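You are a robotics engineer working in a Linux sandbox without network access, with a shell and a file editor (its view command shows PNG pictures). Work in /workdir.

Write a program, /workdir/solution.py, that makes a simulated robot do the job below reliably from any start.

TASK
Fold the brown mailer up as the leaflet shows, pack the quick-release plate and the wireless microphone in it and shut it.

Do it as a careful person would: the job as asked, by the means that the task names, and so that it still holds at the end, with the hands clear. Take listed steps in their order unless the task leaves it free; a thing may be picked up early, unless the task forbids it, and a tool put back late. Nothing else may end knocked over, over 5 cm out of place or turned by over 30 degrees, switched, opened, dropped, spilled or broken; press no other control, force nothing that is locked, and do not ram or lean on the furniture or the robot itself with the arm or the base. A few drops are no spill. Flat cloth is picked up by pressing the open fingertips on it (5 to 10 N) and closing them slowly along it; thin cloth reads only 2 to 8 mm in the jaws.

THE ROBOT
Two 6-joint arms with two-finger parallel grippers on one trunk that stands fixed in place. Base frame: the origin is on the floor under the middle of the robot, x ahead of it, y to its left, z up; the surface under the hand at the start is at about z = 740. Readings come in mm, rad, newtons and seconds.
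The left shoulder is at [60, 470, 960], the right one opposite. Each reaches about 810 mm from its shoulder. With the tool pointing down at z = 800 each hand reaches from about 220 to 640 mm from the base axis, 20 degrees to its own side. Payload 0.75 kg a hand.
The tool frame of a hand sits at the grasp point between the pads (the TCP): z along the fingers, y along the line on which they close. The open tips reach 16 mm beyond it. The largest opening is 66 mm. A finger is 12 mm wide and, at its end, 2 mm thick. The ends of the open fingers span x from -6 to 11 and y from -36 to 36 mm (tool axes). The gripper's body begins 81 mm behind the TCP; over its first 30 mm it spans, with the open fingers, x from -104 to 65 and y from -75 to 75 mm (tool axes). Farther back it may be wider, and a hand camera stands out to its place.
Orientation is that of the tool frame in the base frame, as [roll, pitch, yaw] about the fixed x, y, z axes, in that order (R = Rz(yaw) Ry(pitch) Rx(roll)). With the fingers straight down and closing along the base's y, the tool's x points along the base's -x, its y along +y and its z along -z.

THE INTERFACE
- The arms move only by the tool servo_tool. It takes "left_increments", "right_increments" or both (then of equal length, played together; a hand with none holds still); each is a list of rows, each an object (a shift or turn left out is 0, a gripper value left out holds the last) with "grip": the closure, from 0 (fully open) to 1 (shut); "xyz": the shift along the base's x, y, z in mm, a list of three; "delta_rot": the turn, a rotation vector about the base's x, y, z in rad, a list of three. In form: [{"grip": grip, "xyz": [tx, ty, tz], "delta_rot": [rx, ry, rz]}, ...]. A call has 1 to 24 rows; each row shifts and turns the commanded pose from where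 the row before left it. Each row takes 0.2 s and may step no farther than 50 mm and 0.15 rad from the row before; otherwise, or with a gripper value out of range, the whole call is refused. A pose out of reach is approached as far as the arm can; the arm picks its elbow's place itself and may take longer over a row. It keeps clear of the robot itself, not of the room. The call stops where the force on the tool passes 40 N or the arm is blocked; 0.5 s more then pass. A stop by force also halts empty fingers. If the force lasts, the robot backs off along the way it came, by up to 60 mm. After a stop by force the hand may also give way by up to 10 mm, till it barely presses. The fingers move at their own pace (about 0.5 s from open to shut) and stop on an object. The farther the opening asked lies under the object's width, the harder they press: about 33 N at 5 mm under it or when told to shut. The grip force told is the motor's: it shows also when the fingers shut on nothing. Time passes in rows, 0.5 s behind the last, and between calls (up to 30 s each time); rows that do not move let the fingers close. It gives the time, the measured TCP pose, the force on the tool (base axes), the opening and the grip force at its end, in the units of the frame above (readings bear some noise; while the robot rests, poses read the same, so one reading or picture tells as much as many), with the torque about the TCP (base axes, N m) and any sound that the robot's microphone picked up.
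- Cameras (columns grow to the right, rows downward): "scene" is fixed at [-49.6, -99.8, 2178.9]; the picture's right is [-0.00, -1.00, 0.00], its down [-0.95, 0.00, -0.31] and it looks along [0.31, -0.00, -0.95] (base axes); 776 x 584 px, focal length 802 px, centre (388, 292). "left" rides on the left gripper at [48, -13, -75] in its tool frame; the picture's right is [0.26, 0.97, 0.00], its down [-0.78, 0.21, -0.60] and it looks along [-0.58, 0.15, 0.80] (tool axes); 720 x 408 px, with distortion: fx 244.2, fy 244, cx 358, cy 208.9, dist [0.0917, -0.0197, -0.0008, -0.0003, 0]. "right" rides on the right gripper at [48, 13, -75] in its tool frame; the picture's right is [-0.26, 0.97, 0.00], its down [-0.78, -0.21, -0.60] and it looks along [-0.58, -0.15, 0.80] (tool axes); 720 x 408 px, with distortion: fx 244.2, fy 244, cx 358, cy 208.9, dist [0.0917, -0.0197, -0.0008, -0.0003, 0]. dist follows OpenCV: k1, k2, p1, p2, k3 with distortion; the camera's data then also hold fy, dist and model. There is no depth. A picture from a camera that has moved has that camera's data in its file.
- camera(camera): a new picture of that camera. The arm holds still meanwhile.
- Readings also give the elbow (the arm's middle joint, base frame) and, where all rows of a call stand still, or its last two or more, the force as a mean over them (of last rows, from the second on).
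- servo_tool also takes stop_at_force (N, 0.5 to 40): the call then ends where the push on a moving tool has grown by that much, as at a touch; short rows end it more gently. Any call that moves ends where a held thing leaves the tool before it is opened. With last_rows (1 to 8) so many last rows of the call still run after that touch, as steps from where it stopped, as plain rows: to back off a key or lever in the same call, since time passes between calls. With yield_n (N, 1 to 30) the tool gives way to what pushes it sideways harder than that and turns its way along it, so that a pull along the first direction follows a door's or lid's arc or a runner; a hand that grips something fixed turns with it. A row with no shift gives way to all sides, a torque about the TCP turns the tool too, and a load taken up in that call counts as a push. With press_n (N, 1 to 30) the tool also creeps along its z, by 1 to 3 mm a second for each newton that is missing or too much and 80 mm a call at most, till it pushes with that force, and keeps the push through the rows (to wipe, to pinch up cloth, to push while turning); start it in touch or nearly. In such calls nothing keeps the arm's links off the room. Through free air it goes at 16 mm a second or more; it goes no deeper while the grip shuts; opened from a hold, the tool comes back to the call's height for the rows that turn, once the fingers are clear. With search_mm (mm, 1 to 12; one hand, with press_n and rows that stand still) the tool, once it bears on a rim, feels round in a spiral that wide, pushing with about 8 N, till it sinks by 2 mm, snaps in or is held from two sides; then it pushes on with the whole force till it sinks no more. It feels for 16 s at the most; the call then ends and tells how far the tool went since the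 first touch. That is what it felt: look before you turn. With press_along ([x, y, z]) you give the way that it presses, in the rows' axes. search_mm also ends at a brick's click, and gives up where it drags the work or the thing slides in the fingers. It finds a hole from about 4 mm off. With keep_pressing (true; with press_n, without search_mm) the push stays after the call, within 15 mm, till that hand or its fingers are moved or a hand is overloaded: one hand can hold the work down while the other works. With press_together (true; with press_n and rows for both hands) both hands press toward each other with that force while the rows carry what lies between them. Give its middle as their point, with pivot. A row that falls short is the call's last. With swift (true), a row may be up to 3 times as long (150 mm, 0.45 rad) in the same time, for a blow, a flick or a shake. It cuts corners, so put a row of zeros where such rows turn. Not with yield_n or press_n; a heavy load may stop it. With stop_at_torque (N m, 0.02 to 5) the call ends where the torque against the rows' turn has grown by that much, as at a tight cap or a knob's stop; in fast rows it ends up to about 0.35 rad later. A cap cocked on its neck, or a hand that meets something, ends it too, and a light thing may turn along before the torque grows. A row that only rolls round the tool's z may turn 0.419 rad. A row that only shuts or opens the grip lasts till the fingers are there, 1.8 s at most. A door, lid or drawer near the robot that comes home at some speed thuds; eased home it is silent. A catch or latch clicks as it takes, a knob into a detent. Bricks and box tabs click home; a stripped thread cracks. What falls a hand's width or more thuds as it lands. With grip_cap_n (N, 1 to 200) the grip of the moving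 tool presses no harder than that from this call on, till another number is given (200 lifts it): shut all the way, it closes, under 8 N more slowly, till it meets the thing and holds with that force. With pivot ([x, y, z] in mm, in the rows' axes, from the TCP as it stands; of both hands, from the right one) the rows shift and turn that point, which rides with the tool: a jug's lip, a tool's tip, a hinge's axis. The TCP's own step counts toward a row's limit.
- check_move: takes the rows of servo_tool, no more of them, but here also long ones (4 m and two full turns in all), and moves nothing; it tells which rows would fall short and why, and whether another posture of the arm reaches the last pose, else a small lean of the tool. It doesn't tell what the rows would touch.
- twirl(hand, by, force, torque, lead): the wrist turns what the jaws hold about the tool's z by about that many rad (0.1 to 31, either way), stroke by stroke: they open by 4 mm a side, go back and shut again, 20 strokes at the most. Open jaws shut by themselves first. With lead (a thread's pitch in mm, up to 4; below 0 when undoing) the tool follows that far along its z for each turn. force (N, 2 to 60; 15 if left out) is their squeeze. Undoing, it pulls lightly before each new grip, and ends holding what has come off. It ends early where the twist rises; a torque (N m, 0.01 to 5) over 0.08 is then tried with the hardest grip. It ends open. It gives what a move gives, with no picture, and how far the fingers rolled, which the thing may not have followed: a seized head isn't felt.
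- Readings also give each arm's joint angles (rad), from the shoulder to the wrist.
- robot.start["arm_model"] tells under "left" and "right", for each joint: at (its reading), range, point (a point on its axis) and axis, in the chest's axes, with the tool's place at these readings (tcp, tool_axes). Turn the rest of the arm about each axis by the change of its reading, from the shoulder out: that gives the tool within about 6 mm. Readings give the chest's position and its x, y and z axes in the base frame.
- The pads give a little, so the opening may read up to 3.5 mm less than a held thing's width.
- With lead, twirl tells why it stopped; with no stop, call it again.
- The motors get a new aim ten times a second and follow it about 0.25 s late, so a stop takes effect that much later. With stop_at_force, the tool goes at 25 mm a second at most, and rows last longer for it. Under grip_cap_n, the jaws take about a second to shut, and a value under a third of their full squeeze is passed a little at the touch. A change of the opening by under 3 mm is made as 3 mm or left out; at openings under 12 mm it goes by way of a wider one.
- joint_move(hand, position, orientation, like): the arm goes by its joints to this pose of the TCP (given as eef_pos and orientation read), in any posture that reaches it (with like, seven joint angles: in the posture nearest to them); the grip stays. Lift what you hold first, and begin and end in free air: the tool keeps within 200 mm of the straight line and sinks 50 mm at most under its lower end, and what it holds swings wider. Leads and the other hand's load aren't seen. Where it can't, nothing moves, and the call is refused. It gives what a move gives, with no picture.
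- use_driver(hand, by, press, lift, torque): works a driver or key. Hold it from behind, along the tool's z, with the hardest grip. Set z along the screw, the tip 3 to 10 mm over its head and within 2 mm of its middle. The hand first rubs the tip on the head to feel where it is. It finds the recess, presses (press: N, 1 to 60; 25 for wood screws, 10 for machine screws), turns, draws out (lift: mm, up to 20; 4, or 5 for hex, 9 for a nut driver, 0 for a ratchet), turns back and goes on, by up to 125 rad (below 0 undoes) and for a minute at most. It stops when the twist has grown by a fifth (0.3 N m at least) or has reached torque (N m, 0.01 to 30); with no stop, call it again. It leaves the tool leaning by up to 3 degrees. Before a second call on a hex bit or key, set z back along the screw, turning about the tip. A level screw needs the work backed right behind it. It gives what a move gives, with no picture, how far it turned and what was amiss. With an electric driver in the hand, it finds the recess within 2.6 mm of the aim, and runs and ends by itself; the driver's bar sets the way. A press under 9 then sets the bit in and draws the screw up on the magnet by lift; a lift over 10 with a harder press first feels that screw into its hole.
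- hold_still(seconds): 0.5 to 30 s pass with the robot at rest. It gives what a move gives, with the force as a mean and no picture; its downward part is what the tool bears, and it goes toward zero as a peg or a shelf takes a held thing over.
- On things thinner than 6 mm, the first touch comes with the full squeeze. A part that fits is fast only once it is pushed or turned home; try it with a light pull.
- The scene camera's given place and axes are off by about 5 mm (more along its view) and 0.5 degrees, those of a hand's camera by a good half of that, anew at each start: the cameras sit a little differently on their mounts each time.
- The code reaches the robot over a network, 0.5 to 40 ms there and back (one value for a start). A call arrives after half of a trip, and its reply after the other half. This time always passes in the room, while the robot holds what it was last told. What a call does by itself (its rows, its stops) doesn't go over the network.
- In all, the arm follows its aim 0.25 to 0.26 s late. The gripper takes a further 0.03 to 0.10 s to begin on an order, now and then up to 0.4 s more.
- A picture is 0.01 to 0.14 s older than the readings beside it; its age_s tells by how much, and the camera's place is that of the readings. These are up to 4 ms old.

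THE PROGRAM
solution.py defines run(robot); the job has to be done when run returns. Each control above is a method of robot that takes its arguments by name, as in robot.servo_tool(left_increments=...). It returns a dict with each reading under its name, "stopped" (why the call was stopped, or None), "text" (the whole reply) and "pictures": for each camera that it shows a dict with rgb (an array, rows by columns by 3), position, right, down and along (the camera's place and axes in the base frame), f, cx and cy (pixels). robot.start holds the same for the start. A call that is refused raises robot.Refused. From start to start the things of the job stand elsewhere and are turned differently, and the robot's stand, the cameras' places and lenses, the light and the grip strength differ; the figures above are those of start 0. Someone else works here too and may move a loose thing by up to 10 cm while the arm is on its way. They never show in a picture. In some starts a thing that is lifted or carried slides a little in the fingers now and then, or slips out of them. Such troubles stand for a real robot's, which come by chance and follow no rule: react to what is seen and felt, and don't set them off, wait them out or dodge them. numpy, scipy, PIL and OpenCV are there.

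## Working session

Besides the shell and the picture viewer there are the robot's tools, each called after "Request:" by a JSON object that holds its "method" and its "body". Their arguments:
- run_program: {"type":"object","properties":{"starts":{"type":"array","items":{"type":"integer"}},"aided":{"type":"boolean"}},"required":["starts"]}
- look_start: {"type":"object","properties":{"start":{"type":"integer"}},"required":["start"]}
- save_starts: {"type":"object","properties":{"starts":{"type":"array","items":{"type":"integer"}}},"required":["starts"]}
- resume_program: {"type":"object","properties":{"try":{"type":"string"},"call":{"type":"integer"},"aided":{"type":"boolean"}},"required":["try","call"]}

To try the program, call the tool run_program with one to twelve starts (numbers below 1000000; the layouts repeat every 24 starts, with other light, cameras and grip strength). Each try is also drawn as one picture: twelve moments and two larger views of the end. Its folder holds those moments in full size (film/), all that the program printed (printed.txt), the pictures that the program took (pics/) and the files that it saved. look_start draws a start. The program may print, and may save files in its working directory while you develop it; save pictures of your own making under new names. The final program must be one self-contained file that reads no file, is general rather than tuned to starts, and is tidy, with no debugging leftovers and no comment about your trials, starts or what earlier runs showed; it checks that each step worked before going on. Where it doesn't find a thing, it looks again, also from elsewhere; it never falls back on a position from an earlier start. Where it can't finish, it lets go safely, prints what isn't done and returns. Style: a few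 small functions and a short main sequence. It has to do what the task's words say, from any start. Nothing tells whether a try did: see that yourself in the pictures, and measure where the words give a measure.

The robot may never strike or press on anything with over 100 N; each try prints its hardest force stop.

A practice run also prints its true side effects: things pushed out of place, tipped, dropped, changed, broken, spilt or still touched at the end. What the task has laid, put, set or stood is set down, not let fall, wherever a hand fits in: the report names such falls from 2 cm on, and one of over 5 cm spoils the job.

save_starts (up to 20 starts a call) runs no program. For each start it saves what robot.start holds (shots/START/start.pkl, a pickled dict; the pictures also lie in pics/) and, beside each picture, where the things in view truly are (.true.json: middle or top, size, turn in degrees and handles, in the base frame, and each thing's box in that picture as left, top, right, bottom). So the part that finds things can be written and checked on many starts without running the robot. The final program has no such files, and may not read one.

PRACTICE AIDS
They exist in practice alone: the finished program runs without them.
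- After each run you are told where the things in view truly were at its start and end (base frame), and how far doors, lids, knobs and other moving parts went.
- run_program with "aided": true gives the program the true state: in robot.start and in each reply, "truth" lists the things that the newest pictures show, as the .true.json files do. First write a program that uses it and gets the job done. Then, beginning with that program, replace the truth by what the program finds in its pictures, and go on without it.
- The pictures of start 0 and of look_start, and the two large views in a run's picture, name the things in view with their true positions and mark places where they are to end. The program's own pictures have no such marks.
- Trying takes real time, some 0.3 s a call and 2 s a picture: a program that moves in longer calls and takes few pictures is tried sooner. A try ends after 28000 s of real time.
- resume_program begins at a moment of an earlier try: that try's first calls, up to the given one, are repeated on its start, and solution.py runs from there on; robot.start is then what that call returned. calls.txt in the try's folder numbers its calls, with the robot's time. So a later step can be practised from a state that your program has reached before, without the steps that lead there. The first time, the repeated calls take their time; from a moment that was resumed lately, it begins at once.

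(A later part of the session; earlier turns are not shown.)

```bash
cd /workdir && cat src/c_*.py src/d_*.py
```

```text
# ---------------------------------------------------------------- things

Panel = namedtuple("Panel", "parent hinge axis outline")
Aim = namedtuple("Aim", "tip axes gap finger push", defaults=(0, 0, NONE))


def mirrored(half):
    return half + [(-u, v) for u, v in half[::-1] if u]


def slab(width, length):
    return {"base": Panel(None, NONE, X, mirrored([(width / 2, length / 2), (width / 2, -length / 2)]))}


def mailer_panels():
    """The flat blank, with u to the right and v toward the lid. Outlines run clockwise."""
    panels = slab(196.4, 123)
    panels["front"] = Panel("base", -61.5 * Y, -X, mirrored([(95, -61.5), (95, -124.3), (10, -124.3), (7, -117.2), (0, -114.3)]))
    panels["back"] = Panel("base", 61.5 * Y, X, mirrored([(95, 124.5), (95, 61.5)]))
    panels["lid"] = Panel("back", 124.5 * Y, X, mirrored([(87.3, 244.3), (87.3, 124.5)]))
    panels["tuck"] = Panel("lid", 244.3 * Y, X, mirrored([(61, 301.7), (69, 300), (75.5, 295.5), (79.8, 289), (81.3, 281), (81.3, 244.3)]))
    ear = [(95, 124), (128, 120), (151.5, 106), (151.5, 68), (148.5, 65.3), (95, 65.3)]
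    wing = [(87.3, 237.3), (140.2, 219), (140.2, 176), (130, 161.5), (120.5, 150), (108.5, 137), (98, 130), (87.3, 127)]
    inner = [(168, 59), (228, 55), (228, 45), (231, 43), (231, 23), (228, 21)]
    for side, out in (("left ", -1), ("right ", 1)):
        for name, parent, outline in (
                ("front ear", "front", [(u, -v) for u, v in ear[::-1]]), ("back ear", "back", ear), ("wing", "lid", wing),
                ("outer", "base", [(98.2, 63.5), (161.3, 63.5), (161.3, -63.5), (98.2, -63.5)]),
                ("top", side + "outer", [(161.3, 59), (168, 59), (168, -59), (161.3, -59)]),
                ("inner", side + "top", inner + [(u, -v) for u, v in inner[::-1]])):
            panels[side + name] = Panel(parent, out * outline[0][0] * X, -out * Y, [(out * u, v) for u, v in outline[::out]])
    return panels


def edge_samples(outline, spacing=6):
    """Points along an outline, each with the direction of its edge."""
    corners = np.c_[outline, np.zeros(len(outline))]
    for a, b in zip(corners, np.roll(corners, -1, axis=0)):
        length = np.linalg.norm(b - a)
        count = int(max(1, (length - 4) / spacing)) * (length > 7)
        for k in range(count):
            yield a + unit(b - a) * (2 + (length - 4) * (k + 0.5) / count), unit(b - a)


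def card_contrast(step):
    return step @ [0.83, 0.67, -1.25]


def blue_contrast(step):
    return step @ [-0.5, 0, 0.5]


def dark_contrast(step):
    return step @ [-0.2, -0.2, -0.2]


class Thing:
    """Flat panels hinged to each other, and where and how they are believed to lie.

    `contrast` tells how much a step in log colour, from outside to inside, looks like the thing's outline.
    `marks` are the outlines of patches on its top that look like its surroundings.
    """

    def __init__(self, name, panels, thickness, contrast, marks=()):
        self.name, self.panels, self.thickness, self.contrast = name, panels, thickness, contrast
        self.pose, self.misses = np.zeros(3), []
        self.folds = dict.fromkeys(panels, 0.0)
        samples = [(k, *sample) for k, panel in enumerate(panels.values()) for sample in edge_samples(panel.outline)]
        samples += [(0, point + Z * thickness / 2, -along) for mark in marks for point, along in edge_samples(mark)]
        self.owners, self.samples, self.tangents = map(np.array, zip(*samples))
        self.printed = self.samples[:, 2] > 0
        self.chart = np.full((640, 640), -1, np.int16)
        for k, panel in enumerate(panels.values()):
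            cv2.fillPoly(self.chart, [np.int32(16 * (np.array(panel.outline) + 320))], k, shift=4)

    def frames(self):
        """For each panel, the turn and the shift that take it from the flat to where it is."""
        frames = {None: (rotation(self.pose[2] * Z), np.r_[self.pose[:2], TABLE + self.thickness / 2])}
        for name, panel in self.panels.items():
            axes, origin = frames[panel.parent]
            folded = axes @ turn(panel.axis, self.folds[name])
            frames[name] = folded, origin + (axes - folded) @ panel.hinge
        return tuple(map(np.array, zip(*list(frames.values())[1:])))

    def points(self):
        axes, origins = self.frames()
        return np.einsum("nij,nj->ni", axes[self.owners], self.samples) + origins[self.owners]

    def first_hits(self, eye, points):
        """Which panel (or -1) the rays from the eye through the points meet first, and how far beyond the points."""
        axes, origins = self.frames()
        starts, rays = np.einsum("ki,kij->kj", eye - origins, axes)[:, None], unit(points - eye) @ axes
        depths = -starts[..., 2] / (rays[..., 2] + 1e-9)
        u, v, _ = np.clip(starts + depths[..., None] * rays + 320.5, 0, 639).astype(int).transpose(2, 0, 1)
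        depths[(self.chart[v, u] != np.arange(len(axes))[:, None]) | (depths < 0)] = np.inf
        nearest = depths.min(axis=0)
        return np.where(np.isinf(nearest), -1, depths.argmin(axis=0)), nearest - np.linalg.norm(points - eye, axis=1)

    def edges(self, eye):
        """The samples that lie on edges seen from the eye: their numbers, places and directions, and which are outline."""
        (axes, origins), points = self.frames(), self.points()
        normals = axes[self.owners, :, 2]
        tangents = np.einsum("nij,nj->ni", axes[self.owners], self.tangents)
        outward, rays = np.cross(normals, tangents), unit(points - eye)
        facing = np.sum(rays * normals, axis=1, keepdims=True)
        across = unit(np.cross(rays, tangents)) * np.sign(facing)
        rims = points + normals * (np.sign(np.sum(across * normals, axis=1)) * ~self.printed)[:, None] * self.thickness / 2
        behind, depth = self.first_hits(eye, rims + 2 * across)
        parallel, apart = (np.abs(np.sum(axes[behind, :, 2] * v, axis=1)) for v in (normals, points - origins[behind]))
        flush = (behind >= 0) & (parallel > 0.96) & (apart < 8)
        seen = (self.first_hits(eye, points - 2 * outward)[0] == self.owners) & (depth > -6) & ~flush & (np.abs(facing[:, 0]) > 0.1)
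        seen |= self.printed
        return np.flatnonzero(seen), rims[seen], tangents[seen], across[seen], ((behind < 0) | self.printed)[seen]

    def paths(self, hands, *aims, pose=None):
        """Turns aims for the right fingertips, in the thing's frame, into paths. The left hand mirrors them."""
        x, y, yaw = self.pose if pose is None else pose

        def reach(aim, side):
            frame = rotation(yaw * Z) * [-side, 1, 1]
            place = aim.tip - aim.axes @ [4, aim.finger * aim.gap / 2, 16]
            return Pose(frame @ place + [x, y, TABLE], frame @ aim.axes * [1, -side, 1], aim.gap, frame @ aim.push)
        return {hand: [reach(aim, SIDE[hand]) for aim in aims] for hand in HANDS if hand in hands}


def make_things():
    marks = [mirrored([(17, -14.5), (17, -19.5)]), mirrored([(16, 21), (16, 9)])]
    return (Thing("the mailer", mailer_panels(), 3, card_contrast),
            {"left": Thing("the quick-release plate", slab(50, 90), 17, blue_contrast),
             "right": Thing("the microphone", slab(46, 50), 18, dark_contrast, marks)})


# ---------------------------------------------------------------- seeing

FINGERS = ([(0, 105), (295, 125), (300, 170), (190, 385), (150, 408), (0, 408)],
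           [(425, 165), (460, 160), (600, 245), (720, 262), (720, 408), (465, 408)])
GRIPPER = [(0, 0, 0, 15), (0, 35, -10, 25), (0, -35, -10, 25), (0, 40, -50, 35), (0, -40, -50, 35), (0, 50, -90, 35),
           (0, -50, -90, 35), (45, 0, -85, 28), (0, 0, -125, 50), (-80, 0, -125, 42), (0, 0, -175, 42)]

PLATFORM = 180, 830

Edges = namedtuple("Edges", "numbers pixels normals strength")


class Post:
    """The fixed camera and its calibrated errors."""

    sizes = np.array([6, 6, 12, 0.01, 0.01, 0.01])

    def __init__(self, picture):
        self.place, self.axes, self.errors = picture["position"], camera_axes(picture), np.zeros(6)

    def camera_pose(self, _, errors):
        return self.place + self.axes @ errors[:3], self.axes @ rotation(errors[3:])


def arm_balls(arm, q):
    """Balls (x, y, z, radius) that cover an arm."""
    points, (place, axes), gripper = arm.forward(q)[2], arm.tool_pose(q), np.array(GRIPPER, float)
    links = np.r_[np.linspace(points[1], points[2], 8), np.linspace(points[2], points[4], 8)]
    return np.r_[np.c_[links, np.full(len(links), 48)], np.c_[gripper[:, :3] @ axes.T + place, gripper[:, 3]]]


class View:
    """A picture, where its camera truly is and what the robot hides in it. Hand pictures need open jaws."""

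    def __init__(self, rig, camera):
        self.picture = picture = rig.robot.camera(camera=camera)["pictures"][camera]
        smooth = cv2.GaussianBlur(picture["rgb"].astype(np.float32), (0, 0), 0.7)
        self.colour = 0.9 * np.log(smooth + 12) - 0.3 * np.log(272 - smooth)
        self.hidden = np.pad(np.zeros(np.subtract(self.colour.shape[:2], 6), np.uint8), 3, constant_values=1)
        self.balls = np.concatenate([arm_balls(arm, arm.q) for hand, arm in rig.arms.items() if hand != camera])
        self.mount, self.q, self.nudge = rig.arms.get(camera, rig.post), None, np.zeros(6)
        if camera in HANDS:
            tool = camera_axes(picture) @ self.mount.lens[1].T
            self.q = self.mount.inverse(picture["position"] - tool @ self.mount.lens[0], tool, self.mount.q)[0]
            for outline in FINGERS:
                cv2.fillPoly(self.hidden, [np.int32([(360 + SIDE[camera] * (x - 360), y) for x, y in outline])], 1)
        self.reset()

    def reset(self):
        self.calibrated, self.nudge[:] = self.mount.camera_pose(self.q, self.mount.errors), 0

    def pose(self):
        return self.calibrated[0] + self.nudge[:3], rotation(self.nudge[3:]) @ self.calibrated[1]

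    def project(self, points):
        (eye, axes), lens = self.pose(), self.picture
        local = (points - eye) @ axes
        x, y = (local[:, :2] / np.maximum(local[:, 2], 0.4 * np.linalg.norm(local, axis=1))[:, None]).T
        k1, k2, p1, p2, k3 = lens.get("dist", np.zeros(5))
        r = x * x + y * y
        gain = 1 + r * (k1 + r * (k2 + r * k3))
        x, y = x * gain + 2 * p1 * x * y + p2 * (r + 2 * x * x), y * gain + p1 * (r + 2 * y * y) + 2 * p2 * x * y
        return np.c_[lens["cx"] + lens["f"] * x, lens["cy"] + lens.get("fy", lens["f"]) * y]

    def shows(self, points):
        """Which points lie in the picture with no part of the robot before them."""
        eye, axes = self.pose()
        rays, centres = unit(points - eye), self.balls[:, :3] - eye
        along = np.clip(rays @ centres.T, 0, np.linalg.norm(points - eye, axis=1)[:, None])
        clear = np.sum(centres ** 2, axis=1) - 2 * along * (rays @ centres.T) + along ** 2 > self.balls[:, 3] ** 2
        past_platform = blend(points[:, 0], eye[0], (PLATFORM[1] - points[:, 2]) / (eye[2] - points[:, 2])) > PLATFORM[0]
        return clear.all(axis=1) & past_platform & (rays @ axes[:, 2] > 0.45) & ~self.hides(self.project(points))

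    def hides(self, pixels):
        x, y = np.clip(pixels + 0.5, 0, np.subtract(self.hidden.shape[::-1], 1)).astype(int).T
        return self.hidden[y, x].T > 0

    def read(self, pixels):
        return cv2.remap(self.colour, pixels.astype(np.float32), None, cv2.INTER_LINEAR, borderMode=cv2.BORDER_REPLICATE)

    def edges(self, thing, reach):
        """How much the picture looks like the thing's edges, each half pixel up to `reach` from where they should be."""
        numbers, rims, tangents, across, outline = thing.edges(self.pose()[0])
        shown = self.shows(rims) if len(rims) else np.zeros(0, bool)
        if not shown.any():
            return Edges(numbers[shown], np.zeros((0, 2)), np.zeros((0, 2)), np.zeros((0, 4 * reach + 1)))
        pixels = self.project(rims[shown])
        along = unit(self.project((rims + tangents)[shown]) - pixels)
        normals = along[:, ::-1] * [1, -1]
        normals *= np.sign(np.sum((self.project((rims + across)[shown]) - pixels) * normals, axis=1))[:, None]
        line = pixels[:, None] + normals[:, None] * np.arange(-reach - 3, reach + 3.1, 0.5)[:, None]
        colours = sum(self.read(line + k * along[:, None]) for k in (-1, 0, 1)) / 3
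        steps = -8 * gaussian_filter1d(colours, 2, axis=1, order=1)
        strength = np.where(outline[shown, None], thing.contrast(steps), 0.6 * np.abs(steps[..., 1]))
        strength[cv2.dilate(np.uint8(self.hides(line)), np.ones((1, 7))) > 0] = 0
        return Edges(numbers[shown], pixels, normals, np.clip(strength[:, 6:-6], 0, None))


def edge_system(views, thing, knobs, reach):
    """The edge strengths of all views, and how many pixels each edge moves when a knob is turned by its size."""
    edges = [view.edges(thing, reach) for view in views]

    def positions():
        points = thing.points()
        return np.concatenate([np.sum(view.project(points[e.numbers]) * e.normals, axis=1) for view, e in zip(views, edges)])
    before, columns = positions(), []
    for values, key, size in knobs:
        values[key] += size / 100
        columns.append(100 * (positions() - before))
        values[key] -= size / 100
    return np.concatenate([e.strength for e in edges]), np.array(columns).T


def turn_knobs(knobs, amounts):
    for (values, key, size), amount in zip(knobs, amounts):
        values[key] += size * amount
    return amounts


def search(views, thing, knobs, reach=45):
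    """Turns the knobs, by up to a few of their sizes, to where the most edges fall on the model's."""
    strength, motion = edge_system(views, thing, knobs, reach)
    if not len(strength):
        return np.zeros(len(knobs))
    strength = np.pad(np.minimum(cv2.dilate(strength, np.ones((1, 7))), 0.25), ((0, 0), (1, 1)))
    random = np.random.default_rng(0)
    tries = 0.7 * random.normal(size=(3000, len(knobs)))
    for _ in range(8):
        columns = np.clip(np.rint(2 * (tries @ motion.T + reach)) + 1, 0, 4 * reach + 2).astype(int)
        scores = strength[np.arange(len(motion)), columns].sum(axis=1) - 0.15 * np.sum(tries ** 2, axis=1)
        best = tries[np.argsort(-scores)[:60]]
        a, b, c = best[random.integers(60, size=(3, 1200))]
        tries = np.r_[best, a + (b - c) / 2 + 0.02 * random.normal(size=a.shape)]
    return turn_knobs(knobs, best[0])


def refine(views, thing, knobs, turned=0):
    """Settles the knobs on the nearest edges. Returns each sample's support (0 to 1) and the information on the knobs."""
    turned = turned + np.zeros(len(knobs))
    for spread in (4, 3, 2, 1.5, 1.2, 1):
        reach = int(3 * spread)
        strength, motion = edge_system(views, thing, knobs, reach)
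        offsets = np.linspace(-reach, reach, 4 * reach + 1)[1:-1]
        before, middle, after = strength[:, :-2], strength[:, 1:-1], strength[:, 2:]
        merit = ((middle >= before) & (middle > after)) * np.minimum(middle, 0.3) * np.exp(-(offsets / spread) ** 2 / 4.5)
        peak = np.arange(len(merit)), merit.argmax(axis=1)
        misses = offsets[peak[1]] + np.clip((before - after) / (before - 2 * middle + after - 1e-9), -1, 1)[peak] / 4
        weights = (merit[peak] > 0) * np.clip((middle[peak] - 0.04) / 0.12, 0, 1) / (1 + (misses / spread) ** 2) ** 2
        information = motion.T @ (motion * weights[:, None]) + np.eye(len(knobs))
        turned += turn_knobs(knobs, np.linalg.solve(information, motion.T @ (weights * misses) - turned))
    return weights, information


def places(views, thing, tolerance, count, cell=3.0):
    """The poses, anywhere on the table, at which the outline of a flat thing shows best."""
    grid = np.stack(np.meshgrid(np.arange(20, 860, cell), np.arange(-650, 650, cell), TABLE + thing.thickness / 2), axis=-1)[:, :, 0]
    directions = np.arange(16) * 22.5
    maps, cover = np.zeros((16, *grid.shape[:2]), np.float32), np.zeros(grid.shape[:2], np.float32)
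    disc = cv2.getStructuringElement(cv2.MORPH_ELLIPSE, (2 * round(tolerance / cell) + 1,) * 2)
    for view in views:
        points = grid.reshape(-1, 3)
        colour = cv2.GaussianBlur(view.read(view.project(points).reshape(*cover.shape, 2)), (0, 0), 0.7)
        shown = view.shows(points) & (unit(points - view.pose()[0])[:, 2] < -0.35)
        shown = cv2.erode(np.uint8(shown).reshape(cover.shape), np.ones((5, 5)))
        by_y, by_x = np.gradient(colour, axis=(0, 1))
        for k, angle in enumerate(directions):
            strength = thing.contrast(-3 * (cos(angle) * by_x + sin(angle) * by_y))
            maps[k] += cv2.dilate(np.float32(shown * np.clip(strength, 0, 0.25)), disc) * shown
        cover += shown
    maps /= cover + 1
    thing.pose[:] = 0
    _, rims, _, across, outline = thing.edges(np.array([0, 0, 1e5]))
    rims, facings = rims[outline][::2, :2], np.degrees(np.arctan2(across[:, 1], across[:, 0]))[outline][::2]
    margin = int(np.linalg.norm(rims, axis=1).max() / cell) + 1
    maps, yaws = np.pad(maps, ((0, 0), (margin, margin), (margin, margin))), np.linspace(-180, 180, max(36, margin), endpoint=False)
    scores = np.zeros((len(yaws), *cover.shape), np.float32)
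    for score, yaw in zip(scores, yaws):
        for (i, j), facing in zip(margin + np.rint(rims @ turn(Z, yaw)[:2, :2].T / cell).astype(int), facings):
            score += maps[round((facing + yaw) / 22.5) % 16, j:j + cover.shape[0], i:i + cover.shape[1]]
    for _ in range(count):
        k, j, i = np.unravel_index(scores.argmax(), scores.shape)
        scores[:, np.linalg.norm(grid - grid[j, i], axis=2) < 50] = 0
        yield np.r_[grid[j, i, :2], np.radians(yaws[k])]


def sightings(views, blank, doubt):
    """Where each camera is by its own picture of the flat blank, and the weights of that finding."""
    sizes = doubt * np.repeat([15, 0.05], 3)
    for view in views:
        knobs = [(view.nudge, k, size) for k, size in enumerate(sizes)]
        support, information = refine([view], blank, knobs, search([view], blank, knobs))
        if support.sum() > max(25, 0.35 * len(support)):
            spread = np.linalg.inv(information) * np.outer(sizes, sizes) + np.diag(np.repeat([0.4, 0.0015], 3) ** 2)
            yield view, *view.pose(), np.linalg.cholesky(np.linalg.inv(spread)).T


def calibrate(rig, views, blank):
    """Finds the errors of arms and cameras, and the blank's place, that explain all pictures together."""
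    mounts = [*rig.arms.values(), rig.post]
    sizes = np.concatenate([mount.sizes for mount in mounts] + [(50, 50, 0.2)])
    cuts = np.cumsum([len(mount.sizes) for mount in mounts])
    x = before = np.concatenate([mount.errors for mount in mounts] + [NONE]) / sizes
    prior = block_diag(np.eye(cuts[-1]) if rig.certainty is None else rig.certainty, np.eye(3))

    def misfits(x):
        *errors, moved = np.split(x * sizes, cuts)
        back, centre = rotation(-moved[2] * Z), np.r_[blank.pose[:2], TABLE]
        yield prior @ (x - before)
        for view, place, axes, weight in found:
            p, r = view.mount.camera_pose(view.q, errors[mounts.index(view.mount)])
            miss = weight @ np.r_[back @ (p - centre - moved * [1, 1, 0]) + centre - place, turn_between(axes, back @ r)]
            yield miss * np.sqrt(np.log1p(miss @ miss / 24) / (miss @ miss / 24 + 1e-12))
    for doubt in (1, 0.3):
        found = list(sightings(views, blank, doubt))
        result = least_squares(lambda x: np.concatenate(list(misfits(x))), x, method="lm", ftol=1e-4)
        *errors, moved = np.split(result.x * sizes, cuts)
        blank.pose += moved
        x = np.r_[result.x[:-3], NONE]
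        for mount, part in zip(mounts, errors):
            mount.errors = part
        for view in views:
            view.reset()
    for arm in rig.arms.values():
        arm.rise = 0.0
        arm.rest_at(arm.q, arm.goal.gap, arm.way)
    rig.certainty = np.linalg.cholesky(np.linalg.inv(np.linalg.inv(result.jac.T @ result.jac)[:-3, :-3])).T
    return [sighting[0] for sighting, miss in zip(found, result.fun[len(x):].reshape(-1, 6)) if miss @ miss < 16]


def pose_knobs(thing, shift, spin):
    return [(thing.pose, k, size) for k, size in enumerate((shift, shift, spin))]


def share(weights):
    return weights.sum() / (len(weights) + 10)


def fit(views, thing, shift, spin, others=()):
    """Moves a thing onto its edges near where it is believed to lie. Returns the share of them that show."""
    knobs = pose_knobs(thing, shift, spin)
    search(views, thing, knobs, 30)
    return share(refine(views, thing, pose_knobs(thing, shift / 2, spin / 2) + list(others))[0])


def locate(views, item, avoid):
    """Finds an item anywhere on the table but at the places to avoid. Returns the share of its edges that show."""
    fits = [(0, *item.pose)]
    for pose, quarter in product(places(views, item, 6, 4), range(4)):
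        if all(np.linalg.norm((pose - place)[:2]) > 45 for place in avoid):
            item.pose[:] = pose + quarter * np.pi / 2 * Z
            fits.append((fit(views, item, 10, 0.15), *item.pose))
    item.pose[:] = max(fits)[1:]
    return max(fits)[0]


def agreement(view, thing):
    """The share of the thing's edges that one picture shows about where they should be."""
    strength = view.edges(thing, 3).strength
    return np.sum(strength.max(axis=1) > 0.08) / (len(strength) + 3)


def support(views, thing):
    """The evidence for the thing as it is believed to lie: edges that show count for it, missing ones against."""
    strength = np.concatenate([view.edges(thing, 2).strength for view in views]) * np.exp(-np.linspace(-1, 1, 9) ** 2 / 2)
    return np.sum(np.clip(strength.max(axis=1) / 0.16, 0, 1) - 0.4)


def scan(views, box, name, angles):
    """Sets one fold to the angle that the pictures support best."""
    scores = []
    for angle in angles:
        box.folds[name] = angle
        scores.append(support(views, box))
    box.folds[name] = angles[np.argmax(scores)]


def track(views, box, changed):
    """Follows the mailer's place and folds. The changed folds are looked for over their whole range."""
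    folds = [(box.folds, name, 3) for name in box.panels if name != "base" and "top" not in name]
    if fit(views, box, 12, 0.05, folds) < 0.3:
        box.pose[:] = max((fit(views, box, 12, 0.05), *box.pose) for box.pose[:] in [box.pose.copy(), *places(views, box, 12, 2)])[1:]
    for name in changed:
        scan(views, box, name, np.arange(0, 121, 2.0))
    nudges = [(view.nudge, k, size) for view in views for k, size in enumerate(np.repeat([0.7, 0.002], 3))]
    return share(refine(views, box, pose_knobs(box, 5, 0.02) + folds + nudges)[0])
```

```bash
cd /workdir && cat dev/hook.py; cat mk.sh; cat dev/lib.py; cat ed.py; ls runs | tail -15
```

```text
import pickle,copy,traceback,time
class Spy:
    def __init__(s,robot): s.robot=robot; s.n=0; s.start=robot.start; s.Refused=robot.Refused; s.T={}; s.pic=0; s.t=0
    def __getattr__(s,k):
        def g(**a):
            s.n+=1; r=getattr(s.robot,k)(**a); s.t=r.get('time',s.t)
            if k=='camera': s.T.update({t['name']:t for t in r.get('truth',[])}); s.pic+=1
            else: s.T={}if k=='servo_tool' else s.T
            if r.get('stopped') or r.get('heard'): log('   !',s.n,(r.get('stopped') or '')[:70],r.get('heard') or '')
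            return r
        return g
LOG=open('log.txt','w'); REC=[]; TOUCH=[]; ST=dict(G=np.zeros(3),step='')
def log(*a): print(*a,file=LOG,flush=True)
def state(rig): return dict(errors={h:a.errors.copy() for h,a in rig.arms.items()},rise={h:a.rise for h,a in rig.arms.items()},post=rig.post.errors.copy(),certainty=rig.certainty)
_View=View
class View(_View):
    def __init__(s,rig,camera):
        super().__init__(rig,camera); s.rec=dict(camera=camera,q={h:a.q for h,a in rig.arms.items()},pic=rig.robot.pic)
def record(kind,views,thing,**k):
    REC.append(dict(kind=kind,step=ST['step'],views=[v.rec for v in views],name=thing.name,pose=thing.pose.copy(),folds=dict(thing.folds),T=dict(RIG.robot.T),G=ST['G'].copy(),**state(RIG),**k)); pickle.dump(REC,open('rec.pkl','wb'))
_track=track
def track(views,box,*a,**k):
    record('track',views,box,args=copy.deepcopy(a)); t=time.process_time(); r=_track(views,box,*a,**k); t=time.process_time()-t; T=RIG.robot.T; p=true_pose(T) if T else None
    if p is None: log('  look %.2f'%r,box.pose.round(2),fstr(box.folds)); return r
    F=true_folds(T); g=gauged(ST['G'],p); b=T.get('brown mailer',{})
    log('  look %.2f %.1fs'%(r,t),'at (%.0f %.0f %.1f)'%(*p[:2],np.degrees(p[2])),'tilt%s'%b['tilt'] if b.get('tilt') else '','err',perr(box.pose,g),fstr(F,box.folds))
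    if FALLBACK:
        if np.abs([*(box.pose-g)[:2],150*wrap((box.pose-g)[2])]).max()>(4 if ST.get('cal') else 10): box.pose[:]=g; log('   pose from truth')
        for n,v in F.items():
            if abs(box.folds[n]-v)>8: box.folds[n]=v
    return r
_calibrate=calibrate
def calibrate(rig,views,blank):
    record('cal',views,blank); t=time.process_time(); r=_calibrate(rig,views,blank); p=true_pose(rig.robot.T) if rig.robot.T else None
    if p is not None: ST['G']=gauge(blank.pose,p)
    ST['cal']=len(views)>15; log('  cal',len(r),'/',len(views),'gauge',perr(ST['G'],NONE),'%.0fs'%(time.process_time()-t)); return r
def item_err(item):
    t=RIG.robot.T.get(item.name[4:].replace('micro','wireless micro'))
    return 'at %s err '%t['centre']+perr(item.pose,gauged(ST['G'],np.r_[t['centre'][:2],np.radians(t['yaw'])]),np.pi) if t else ''
_locate=locate
def locate(views,item,*a):
    record('locate',views,item,args=copy.deepcopy(a)); r=_locate(views,item,*a); log('  locate',item.name[4:9],'%.2f'%r,item_err(item)); item_fallback(item); return r
def item_fallback(item):
    t=RIG.robot.T.get(item.name[4:].replace('micro','wireless micro'))
    if t and FALLBACK:
        p=gauged(ST['G'],np.r_[t['centre'][:2],np.radians(t['yaw'])])
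        if np.linalg.norm((p-item.pose)[:2])>8: item.pose[:2]=p[:2]; item.pose[2]+=wrap(p[2]-item.pose[2],np.pi); log('   item from truth')
_fit=fit
def fit(views,thing,*a):
    if sys._getframe(1).f_code.co_name in('peer','pack'): record(sys._getframe(1).f_code.co_name,views,thing)
    return _fit(views,thing,*a)
_agreement=agreement
def agreement(view,item):
    r=_agreement(view,item); ST.setdefault('ag',[]).append('%.2f'%r); return r
def logged(f):
    def g(rig,*a):
        try: return f(rig,*a)
        finally:
            item=[x for x in a if isinstance(x,Thing)][-1]; ag=ST.pop('ag',[])
            if ag: log('  '+f.__name__,*ag,item_err(item))
    g.__name__=f.__name__; return g
peer=logged(peer); pack=logged(pack)
_attempt=attempt
def attempt(rig,action,*a):
    def g(rig,*a):
        try: return action(rig,*a)
        except Snag as e: log('  SNAG',getattr(action,'__name__','')  ,str(e)[:90]); raise
    return _attempt(rig,g,*a)
_touch=Rig.touch
def touch(s,paths):
    b={h:s.arms[h].rise for h in paths}; _touch(s,paths); TOUCH.append((ST['step'],{h:(s.reading(h),paths[h][-1].place[2]) for h in paths})); pickle.dump(TOUCH,open('touch.pkl','wb')); log('   touch',*['%.1f(%+.1f)'%(s.arms[h].rise,s.arms[h].rise-b[h]) for h in paths])
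Rig.touch=touch
def who(n):
    f=sys._getframe(n)
    return (f.f_back if f.f_code.co_name in('go','carry') else f).f_code.co_name
_move=Rig.move
def move(s,paths,*a,depth=1,**k):
    if depth==1 and 'split' in WATCH and who(2) in WATCH:
        for poses in zip(*paths.values()): move(s,{h:[p] for h,p in zip(paths,poses)},*a,depth=2,**k)
        return
    try: return _move(s,paths,*a,**k)
    finally:
        w=who(depth+1)
        if w not in('enter','rest','touch','peer'):
            extra=''
            if ST['step'] in WATCH or w in WATCH:
                r=s.robot.camera(camera='scene'); T=s.robot.T; b=T.get('brown mailer',{}); extra=f"{b.get('centre')} {b.get('yaw')} {b.get('tilt') or ''} "+fstr(true_folds(T))
            log('    .',s.robot.n,w,*[f"{h[0]}{np.round(s.offset(h)).astype(int).tolist()}{'w%.1f'%s.width(h) if abs(s.width(h)-s.arms[h].goal.gap)>1 or w=='pinch' else ''}".replace(' ','') for h in paths],extra)
import sys
Rig.move=move
def run(robot):
    global RIG
    box,items=make_things(); spy=Spy(robot); first=0
    if CK:
        def gap(c):
            n=pickle.load(open('/workdir/runs/'+c,'rb'))['n']; L=[l.split() for l in open('/workdir/runs/'+c.split('/')[0]+'/log.txt') if l[0] in '#E']
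            return min(abs(float(l[-1])-robot.start['time']) for l in L if int(l[-3])==n)
        ck=min(CK.split(','),key=gap); log('from',ck,gap(ck)); D=pickle.load(open('/workdir/runs/'+ck,'rb')); spy.start=D['start']; RIG=rig=Rig(spy); rig.reply=robot.start; spy.n=D['n']; ST.update(D['ST']); first=D['i']+1; rig.certainty=D['certainty']; rig.post.errors=D['post']
        for h,a in rig.arms.items(): a.__dict__.update(D['arms'][h]); a.goal=Pose(*a.goal)
        for t,(p,f) in zip([box,*items.values()],D['things']): t.pose[:]=p; t.folds.update(f)
    else: RIG=rig=Rig(spy)
    start=dict(spy.start,pictures={c:dict(p,rgb=None) for c,p in spy.start['pictures'].items()}); pickle.dump(start,open('start.pkl','wb'))
    for i,(name,(_,step,*args)) in enumerate(zip('survey parkL parkR line back front earsR earsL inner lockR lockL packL packR tuck wings lower shut'.split(),steps(items))):
        if i<first: continue
        ST['step']=name; log('#',name,'call',spy.n,'t',spy.t)
        try: step(rig,box,*args)
        except Exception as e: log('FAIL',name,traceback.format_exc() if not isinstance(e,Snag) else e); print('FAIL',name,str(e)[:80]); rig.withdraw(); spy.camera(camera='scene'); log(fstr(true_folds(spy.T))); return
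        pickle.dump(dict(start=start,n=spy.n,i=i,ST=ST,certainty=rig.certainty,post=rig.post.errors,arms={h:dict(a.__dict__,goal=tuple(a.goal)) for h,a in rig.arms.items()},things=[(t.pose,t.folds) for t in [box,*items.values()]]),open(name+'.pkl','wb'))
        if name in STOP.split(): break
    log('END call',spy.n,'t',spy.t)
# usage: mk.sh STOP [CK] [WATCH steps]
(cat src/[a-f]_*.py dev/tru.py $VAR dev/hook.py; echo "FALLBACK=${FB:-True}; STOP='$1'; CK='$2'; WATCH='$3'.split()") > solution.py; python3 -c "import solution"
import pickle,sys,time,glob,os
exec(''.join(open(f).read() for f in sorted(glob.glob('/workdir/src/[a-d]_*.py'))))
np.set_printoptions(suppress=True,precision=1,linewidth=170)
sys.path.insert(0,'/workdir/dev'); from flat import blankpose
class Fake:
    def __init__(s,start): s.start=start
    def camera(s,camera): return dict(pictures={camera:s.next})
def views_of(rig,log):
    out=[]
    for L in log:
        rig.robot.next=L['picture']
        for h,q in L['q'].items(): rig.arms[h].q=q
        out.append(View(rig,L['camera'])); out[-1].name=L['camera']
    return out
def draw(view,things,scale=1):
    im=cv2.resize(view.picture['rgb'][...,::-1],None,fx=scale,fy=scale,interpolation=cv2.INTER_CUBIC)
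    for t in things:
        e=view.edges(t,2)
        for p,s in zip(e.pixels,e.strength.max(1) if len(e.pixels) else []): cv2.circle(im,tuple(np.int32(((p+.5)*scale-.5)*16).tolist()),16,(0,200,0) if s>.08 else (0,0,255),-1,shift=4)
    return im
def sheet(ims,cols,path,size=None):
    size=size or ims[0].shape[1::-1]; ims=[cv2.resize(i,size,interpolation=cv2.INTER_AREA) for i in ims]; ims+=[ims[0]*0]*(-len(ims)%cols)
    cv2.imwrite(path,np.vstack([np.hstack(ims[i:i+cols]) for i in range(0,len(ims),cols)]))
def things():
    b,i=make_things(); return b,i['left'],i['right']
exec(open('/workdir/dev/tru.py').read()); import cam
class Run:
    def __init__(s,name):
        s.name=name; s.dir=d='/workdir/runs/'+name; s.rec=pickle.load(open(d+'/rec.pkl','rb')); s.start=pickle.load(open(d+'/start.pkl','rb')); s.files=[f for f in sorted(glob.glob(d+'/pics/*.png'),key=lambda f:int(f.split('/')[-1].split('_')[0])) if '/000_' not in f]
    def load(s,r):
        """rig, views, thing (as before the fit), true pose in the gauge, true folds"""
        if isinstance(r,int): r=s.rec[r]
        rig=Rig(Fake(s.start)); rig.post.errors=r['post'].copy(); rig.certainty=r['certainty']
        for h,a in rig.arms.items(): a.errors=r['errors'][h].copy(); a.rise=r['rise'][h]
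        V=views_of(rig,[dict(v,picture=cam.load(s.files[v['pic']-1])) for v in r['views']]); th=[t for t in things() if t.name==r['name']][0]; th.pose[:]=r['pose']; th.folds.update(r['folds']); T=r['T']
        if 'mailer' in th.name: p=true_pose(T)
        else: t=T.get(th.name[4:].replace('micro','wireless micro')); p=t and np.r_[t['centre'][:2],np.radians(t['yaw'])]
        return rig,V,th,None if p is None else gauged(r['G'],p),true_folds(T)
    def of(s,*kinds): return [r for r in s.rec if r['kind'] in kinds]
def crop(view,thing,size=60,scale=3,dots=True):
    im=draw(view,[thing] if dots else [],scale); c=np.int32(view.project(np.r_[thing.pose[:2],749][None])[0]*scale); s=size*scale
    return cv2.getRectSubPix(im,(2*s,2*s),(float(c[0]),float(c[1])))
def sub(f,a,b):
    s=open(f).read(); assert s.count(a)==1,(f,a,s.count(a)); open(f,'w').write(s.replace(a,b))
def cut(f,a,b,new):
    s=open(f).read(); i=s.index(a); j=s.index(b,i) if b else len(s); open(f,'w').write(s[:i]+new+s[j:])
A,B,C,D,E,F,H=['/workdir/'+f for f in('src/a_base.py','src/b_arm.py','src/c_things.py','src/d_see.py','src/e_steps.py','src/f_main.py','dev/hook.py')]
074_start77
074_start89
074_start93
075_start100
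075_start101
075_start103
075_start112
075_start113
075_start58
075_start68
075_start90
075_start91
075_start93
075_start94
075_start95
```

```bash
cd /workdir; sed -n '/# lockR/,$p' runs/075_start91/log.txt | cut -c1-210
```

```text
# lockR call 437 t 684.2
    . 440 hold_floor l[-2,2,3] 
    . 443 raise_side r[1,-7,-2] 
    . 445 raise_side r[-2,1,-3] 
    . 446 free_floor l[-1,0,0] 
    . 450 clamp_ears l[-1,0,2] 
    . 451 clamp_ears l[-1,0,-1]w6.2 
    . 452 roll_over r[-1,-2,1] 
    . 453 roll_over r[-3,1,-3] 
    . 454 roll_over r[-2,2,3] 
    . 455 roll_over r[-11,13,-2] 
    . 456 roll_over r[-2,-1,-2] 
    . 458 close_side r[0,2,1]w8.4 [403.0, 5.0, 743.0] -89.0 1 F85 B83 lfe95 lbe92 lo1 lt1 rfe90 rbe90 ro90 rt69 ri111
    . 460 seat_tabs r[-3,1,-1]w9.6 [402.0, 4.0, 741.0] -89.0  F85 B83 lfe94 lbe90 lo1 lt1 rfe90 rbe90 ro90 rt71 ri110
    . 462 seat_tabs r[-3,2,-5]w8.2 [402.0, 4.0, 741.0] -89.0  F85 B83 lfe94 lbe90 lo1 lt1 rfe90 rbe90 ro90 rt70 ri110
    . 464 seat_tabs r[0,0,-2] [403.0, 3.0, 742.0] -89.0  F85 lfe93 lbe89 lo1 lt1 rfe87 rbe84 ro55 rt42 ri64
    . 467 seat_tabs r[-1,-1,-3] [403.0, 3.0, 741.0] -89.0  F85 lfe93 lbe89 lo1 lt1 rfe87 rbe83 ro53 rt42 ri63
    . 469 seat_tabs r[0,-2,-1] [407.0, 26.0, 741.0] -93.0  F90 B89 L-1 lfe113 lbe104 lw-1 rfe87 rbe87 ro1 rt83 ri87
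    . 471 close_side r[-3,7,3]w2.6 [400.0, 16.0, 742.0] -92.0  F89 B88 lfe108 lbe100 lw-1 lt1 rfe82 rbe84 rt60 ri110
    . 473 close_side r[-2,5,1]w1.9 [398.0, 12.0, 742.0] -93.0  F89 B88 lfe105 lbe96 lw-1 lt1 rfe84 rbe86 ro-1 rt66 ri113
    . 475 close_side r[-1,4,3]w1.9 [398.0, 11.0, 742.0] -93.0  F89 B88 lfe104 lbe95 lw-1 lt1 rfe85 rbe85 ro-1 rt68 ri109
    . 477 close_side r[-2,3,2]w2.2 [397.0, 11.0, 742.0] -93.0  F89 B88 lfe104 lbe95 lw-1 lt1 rfe85 rbe85 rt68 ri108
  SNAG roll_first_side the side has not rolled over
    . 478 withdraw l[-1,1,-4] 
    . 480 withdraw r[1,0,-2] 
  look 0.42 2.1s at (394 6 -93.9)  err [0.9 0.8 0.1] F72 lfe86 lbe84 lw-1 lt1 li24 rfe86 rbe84 ro19 rt47(0) ri65(16)
    . 495 hold_floor l[-1,1,3] 
    . 498 raise_side r[-1,-2,0] 
    . 500 raise_side r[-6,1,-5] 
    . 501 free_floor l[0,-2,1] 
    . 505 clamp_ears l[0,-1,1] 
    . 506 clamp_ears l[-1,0,-2] 
    . 507 roll_over r[0,-1,-1] 
    . 508 roll_over r[-3,2,-1] 
    . 509 roll_over r[-4,2,-2] 
    . 510 roll_over r[-11,12,-5] 
    . 511 roll_over r[0,0,-1] 
    . 513 close_side r[1,0,1]w2.2 [393.0, 5.0, 741.0] -95.0  F88 B86 lfe92 lbe87 lw-1 lt1 rfe93 rbe84 ro5 rt62 ri87
    . 515 close_side r[-1,1,-1]w2.2 [393.0, 5.0, 742.0] -96.0  F87 B86 lfe92 lbe88 lw-1 lt1 rfe93 rbe80 ro12 rt46 ri64
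    . 517 close_side r[-1,0,0]w2.2 [393.0, 5.0, 742.0] -96.0  F87 B86 lfe92 lbe88 lw-1 lt1 rfe93 rbe80 ro12 rt46 ri64
    . 519 close_side r[-1,1,0]w2.2 [393.0, 5.0, 742.0] -96.0  F87 B86 lfe92 lbe88 lw-1 lt1 rfe93 rbe80 ro12 rt46 ri64
  SNAG roll_first_side the side has not rolled over
    . 520 withdraw l[-1,0,-3] 
    . 522 withdraw r[-2,1,-2] 
  look 0.41 1.8s at (395 6 -96.2)  err [0.9 0.5 0.1] F72 lfe86 lbe84 lw-1 lo1 li23 rfe87 rbe80 ro12(33) rt44(0) ri63(19)
    . 537 hold_floor l[-3,0,3] 
    . 540 raise_side r[-2,-2,0] 
    . 542 raise_side r[-5,1,-4] 
    . 543 free_floor l[0,-1,2] 
    . 547 clamp_ears l[1,0,0] 
    . 548 clamp_ears l[0,0,-3] 
    . 549 roll_over r[-1,-2,-1] 
    . 550 roll_over r[-3,2,1] 
    . 551 roll_over r[-4,3,0] 
    . 552 roll_over r[-12,13,-5] 
    . 553 roll_over r[-2,0,-3]w34.1 
    . 555 close_side r[-2,-1,-1]w2.2 [396.0, 5.0, 742.0] -96.0  F88 B88 lfe93 lbe90 lw-1 rfe92 rbe80 ro12 rt45 ri64
    . 557 close_side r[-1,0,0]w2.2 [396.0, 5.0, 741.0] -96.0  F88 B88 lfe93 lbe90 lw-1 rfe92 rbe80 ro12 rt45 ri64
    . 559 close_side r[-1,0,0]w2.2 [396.0, 5.0, 741.0] -96.0  F88 B88 lfe93 lbe90 lw-1 rfe92 rbe80 ro12 rt45 ri64
    . 561 close_side r[0,1,-2]w2.4 [396.0, 5.0, 742.0] -96.0  F88 B88 lfe94 lbe90 lw-1 rfe93 rbe80 ro12 rt45 ri64
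  SNAG roll_first_side the side has not rolled over
    . 562 withdraw l[-1,1,-3] 
    . 564 withdraw r[0,1,0] 
  look 0.45 1.8s at (398 7 -97.2)  err [1.1 0.3 0.2] F72 lfe86 lbe84 lw-1 li23 rfe87 rbe80 ro12 rt44(0) ri63(22)
FAIL lockR the side does not lock
F72 lfe86 lbe84 lw-1 li23 rfe87 rbe80 ro12 rt44 ri63
```

```bash
cd /workdir && sed -n '/# lockR/,$p' runs/075_start94/log.txt | cut -c1-210; cat runs/075_start113/log.txt | cut -c1-200
```

```text
# lockR call 419 t 638.9
    . 422 hold_floor l[-2,0,3] 
    . 425 raise_side r[0,-5,-2] 
    . 427 raise_side r[-2,1,-3] 
    . 428 free_floor l[0,-2,1] 
    . 432 clamp_ears l[-2,-1,3] 
    . 433 clamp_ears l[-2,-1,-1]w6.4 
    . 434 roll_over r[-2,0,-1] 
    . 435 roll_over r[-2,1,-3] 
    . 436 roll_over r[-1,2,2] 
    . 437 roll_over r[-9,14,-2] 
    . 438 roll_over r[-1,2,0] 
    . 440 close_side r[2,4,4]w8.7 [396.0, 8.0, 741.0] -92.0  F86 B87 lfe98 lbe92 lw1 lo1 lt1 rfe90 rbe90 ro90 rt72 ri108
    . 442 seat_tabs r[2,4,12]w8.7 [396.0, 8.0, 741.0] -92.0  F86 B87 lfe97 lbe92 lw1 lo1 lt1 rfe90 rbe90 ro90 rt80 ri101
    . 444 seat_tabs r[2,4,8]w8.7 [396.0, 8.0, 741.0] -92.0  F86 B87 lfe97 lbe92 lw1 lo1 lt1 rfe90 rbe90 ro90 rt80 ri101
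    . 446 seat_tabs r[2,-1,0] [396.0, 8.0, 741.0] -92.0  B87 lfe98 lbe93 lw1 lo1 lt1 rfe90 rbe90 ro90 rt80 ri100
    . 449 seat_tabs r[1,-2,1] [396.0, 8.0, 741.0] -92.0  B87 lfe98 lbe93 lw1 lo1 lt1 rfe90 rbe90 ro90 rt80 ri100
    . 451 seat_tabs r[0,0,-5] [396.0, 8.0, 741.0] -92.0  F86 B87 lfe98 lbe93 lw1 lo1 lt1 rfe90 rbe90 ro90 rt80 ri100
    . 453 close_side r[1,4,-1]w9.0 [395.0, 7.0, 742.0] -92.0  F86 B87 lfe97 lbe92 lw1 lo1 lt1 rfe90 rbe90 ro90 rt80 ri100
    . 455 seat_tabs r[0,3,4]w9.5 [395.0, 7.0, 741.0] -92.0  F86 B88 lfe97 lbe92 lw1 lo1 lt1 rfe90 rbe90 ro90 rt80 ri100
    . 457 seat_tabs r[0,4,0]w8.1 [395.0, 7.0, 741.0] -92.0  F86 B88 lfe97 lbe92 lw1 lo1 lt1 rfe90 rbe90 ro90 rt80 ri100
    . 459 seat_tabs r[2,0,-2] [395.0, 7.0, 741.0] -92.0  B88 lfe97 lbe92 lw1 lo1 lt1 rfe90 rbe90 ro90 rt80 ri100
    . 462 seat_tabs r[1,0,-1] [395.0, 7.0, 741.0] -92.0  B88 lfe97 lbe92 lw1 lo1 lt1 rfe90 rbe90 ro90 rt80 ri100
    . 464 seat_tabs r[0,-1,-4] [396.0, 7.0, 741.0] -92.0  F87 B88 lfe97 lbe92 lw1 lo1 lt1 rfe90 rbe90 ro90 rt80 ri100
    . 466 close_side r[1,3,0]w8.7 [395.0, 6.0, 742.0] -92.0  F87 B88 lfe97 lbe92 lw1 lo1 lt1 rfe90 rbe90 ro90 rt80 ri100
    . 468 seat_tabs r[0,3,8]w8.7 [395.0, 6.0, 741.0] -92.0  F87 B88 lfe96 lbe91 lw1 lo1 lt1 rfe90 rbe90 ro90 rt80 ri100
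    . 470 seat_tabs r[0,3,5]w8.4 [395.0, 6.0, 741.0] -92.0  F87 B88 lfe96 lbe91 lw1 lo1 lt1 rfe90 rbe90 ro90 rt80 ri100
    . 472 seat_tabs r[4,0,0] [396.0, 7.0, 742.0] -92.0  B88 lfe97 lbe91 lw1 lo1 lt1 rfe90 rbe90 ro90 rt80 ri100
    . 475 seat_tabs r[1,1,-1] [396.0, 7.0, 741.0] -92.0  B88 lfe96 lbe91 lw1 lo1 lt1 rfe90 rbe90 ro90 rt80 ri100
    . 477 seat_tabs r[-1,0,-4] [396.0, 7.0, 741.0] -92.0  F87 B88 lfe96 lbe91 lw1 lo1 lt1 rfe90 rbe90 ro90 rt80 ri99
  SNAG roll_first_side the tabs do not click home
    . 478 withdraw l[-1,1,-2] 
    . 480 withdraw r[-1,3,-1] 
  look 0.23 3.9s at (396 8 -92.2)  err [0.6 1.1 0.4] F87(78) B87(63) L-0(-4) T-0(8) lfe88 lbe84(80) lw1 lt1 li23(27) rfe90(83) ro90(16) rt80(0) ri99(14)
  look 0.33 10.8s at (396 8 -92.2)  err [-0.2 1.4 0.1] F87 B87(74) L-0(-21) T-0(12) lfe88 lbe84 lw1 lt1 li23(27) rfe90(82) rbe90 ro90 rt80(0) ri99(15)
    . 522 hold_floor l[-2,1,3] 
    . 525 raise_side r[-1,-1,-1] 
    . 527 raise_side r[-4,1,-6] 
    . 528 free_floor l[0,-2,1] 
    . 532 clamp_ears l[-2,1,-8] 
    . 533 clamp_ears l[-1,0,-1] 
    . 534 roll_over r[1,-1,-2] 
    . 535 roll_over r[-4,2,-4] 
    . 536 roll_over r[-4,2,-2] 
    . 537 roll_over r[-14,14,-7] 
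   ! 538 stopped in row 10 (right hand): the force on the tool passed its limit 
    . 538 roll_over r[0,0,0]w35.6 
  SNAG roll_first_side stopped in row 10 (right hand): the force on the tool passed its limit at 40 N (the readin
    . 539 withdraw l[2,-3,8] 
    . 541 withdraw r[-1,5,10] 
  look 0.16 3.5s at (425 55 -89.6)  err [1.9 -70.0 1.3] F90 B89(78) L-0(-25) T-0(10) lfe88(93) lbe84(79) lw-2 li22 rfe90(79) rbe90 ro90(116) rt81(0) ri98(16)
  look 0.16 10.5s at (425 55 -89.6)  err [1.7 -69.6 0.9] F90 B89(82) L-0(-31) T-0(6) lfe88 lbe84(74) lw-2 lo0(-4) li22(26) rfe90(81) rbe90(94) ro90(115) rt81(0) ri98(17)
FAIL lockR the mailer is not to be seen
F90 B89 lfe88 lbe84 lw-2 li22 rfe90 rbe90 ro90 rt81 ri98
# survey call 0 t 0
  cal 11 / 13 gauge [3.0 3.8 0.2] 3s
  locate quick 0.61 at [634.0, 241.0, 748.0] err [1.6 0.2 0.2]
  locate micro 0.18 at [284.0, -228.0, 749.0] err [76.0 298.4 29.7]
# parkL call 28 t 25.2
  peer 0.92 0.84 0.92 at [634.0, 241.0, 748.0] err [0.5 3.0 0.1]
    . 37 pick_up l[1,1,-3] 
    . 38 pick_up l[-3,3,-6]w49.6 
    . 39 pick_up l[-2,0,-3]w49.6 
    . 40 pick_up l[-1,1,-2]w49.6 
    . 41 pick_up l[-2,-1,-3]w49.6 
    . 42 set_down l[-2,1,-1]w49.6 
    . 43 set_down l[-1,1,-2] 
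# parkR call 44 t 60.1
  peer 0.38 0.51 0.35 at [284.0, -228.0, 749.0] err [71.0 306.4 35.0]
  SNAG park the microphone is not where it was
    . 53 withdraw r[1,0,2] 
  locate micro 0.16 at [284.0, -228.0, 749.0] err [74.6 299.1 32.3]
  peer 0.18 0.53 0.33 at [284.0, -228.0, 749.0] err [70.6 306.4 38.8]
  SNAG park the microphone is not where it was
    . 90 withdraw r[1,0,3] 
  locate micro 0.14 at [284.0, -228.0, 749.0] err [22.8 3.8 74.2]
  peer 0.51 0.53 0.49 at [284.0, -228.0, 749.0] err [21.9 2.3 81.1]
  SNAG park the microphone is not where it was
    . 127 withdraw r[0,2,-1] 
  locate micro 0.00 at [284.0, -228.0, 749.0] err [21.9 2.3 81.1]
  peer 0.53 0.39 0.59 at [284.0, -228.0, 749.0] err [13.6 5.3 83.8]
  SNAG park the microphone is not where it was
    . 164 withdraw r[2,0,-2] 
  locate micro 0.00 at [284.0, -228.0, 749.0] err [13.6 5.3 83.8]
  peer 0.75 0.79 0.61 at [284.0, -228.0, 749.0] err [4.8 6.6 82.2]
  SNAG park the microphone is not where it was
    . 201 withdraw r[1,-1,-1] 
  locate micro 0.17 at [284.0, -228.0, 749.0] err [73.8 56.7 34.6]
FAIL parkR the microphone keeps getting away
```

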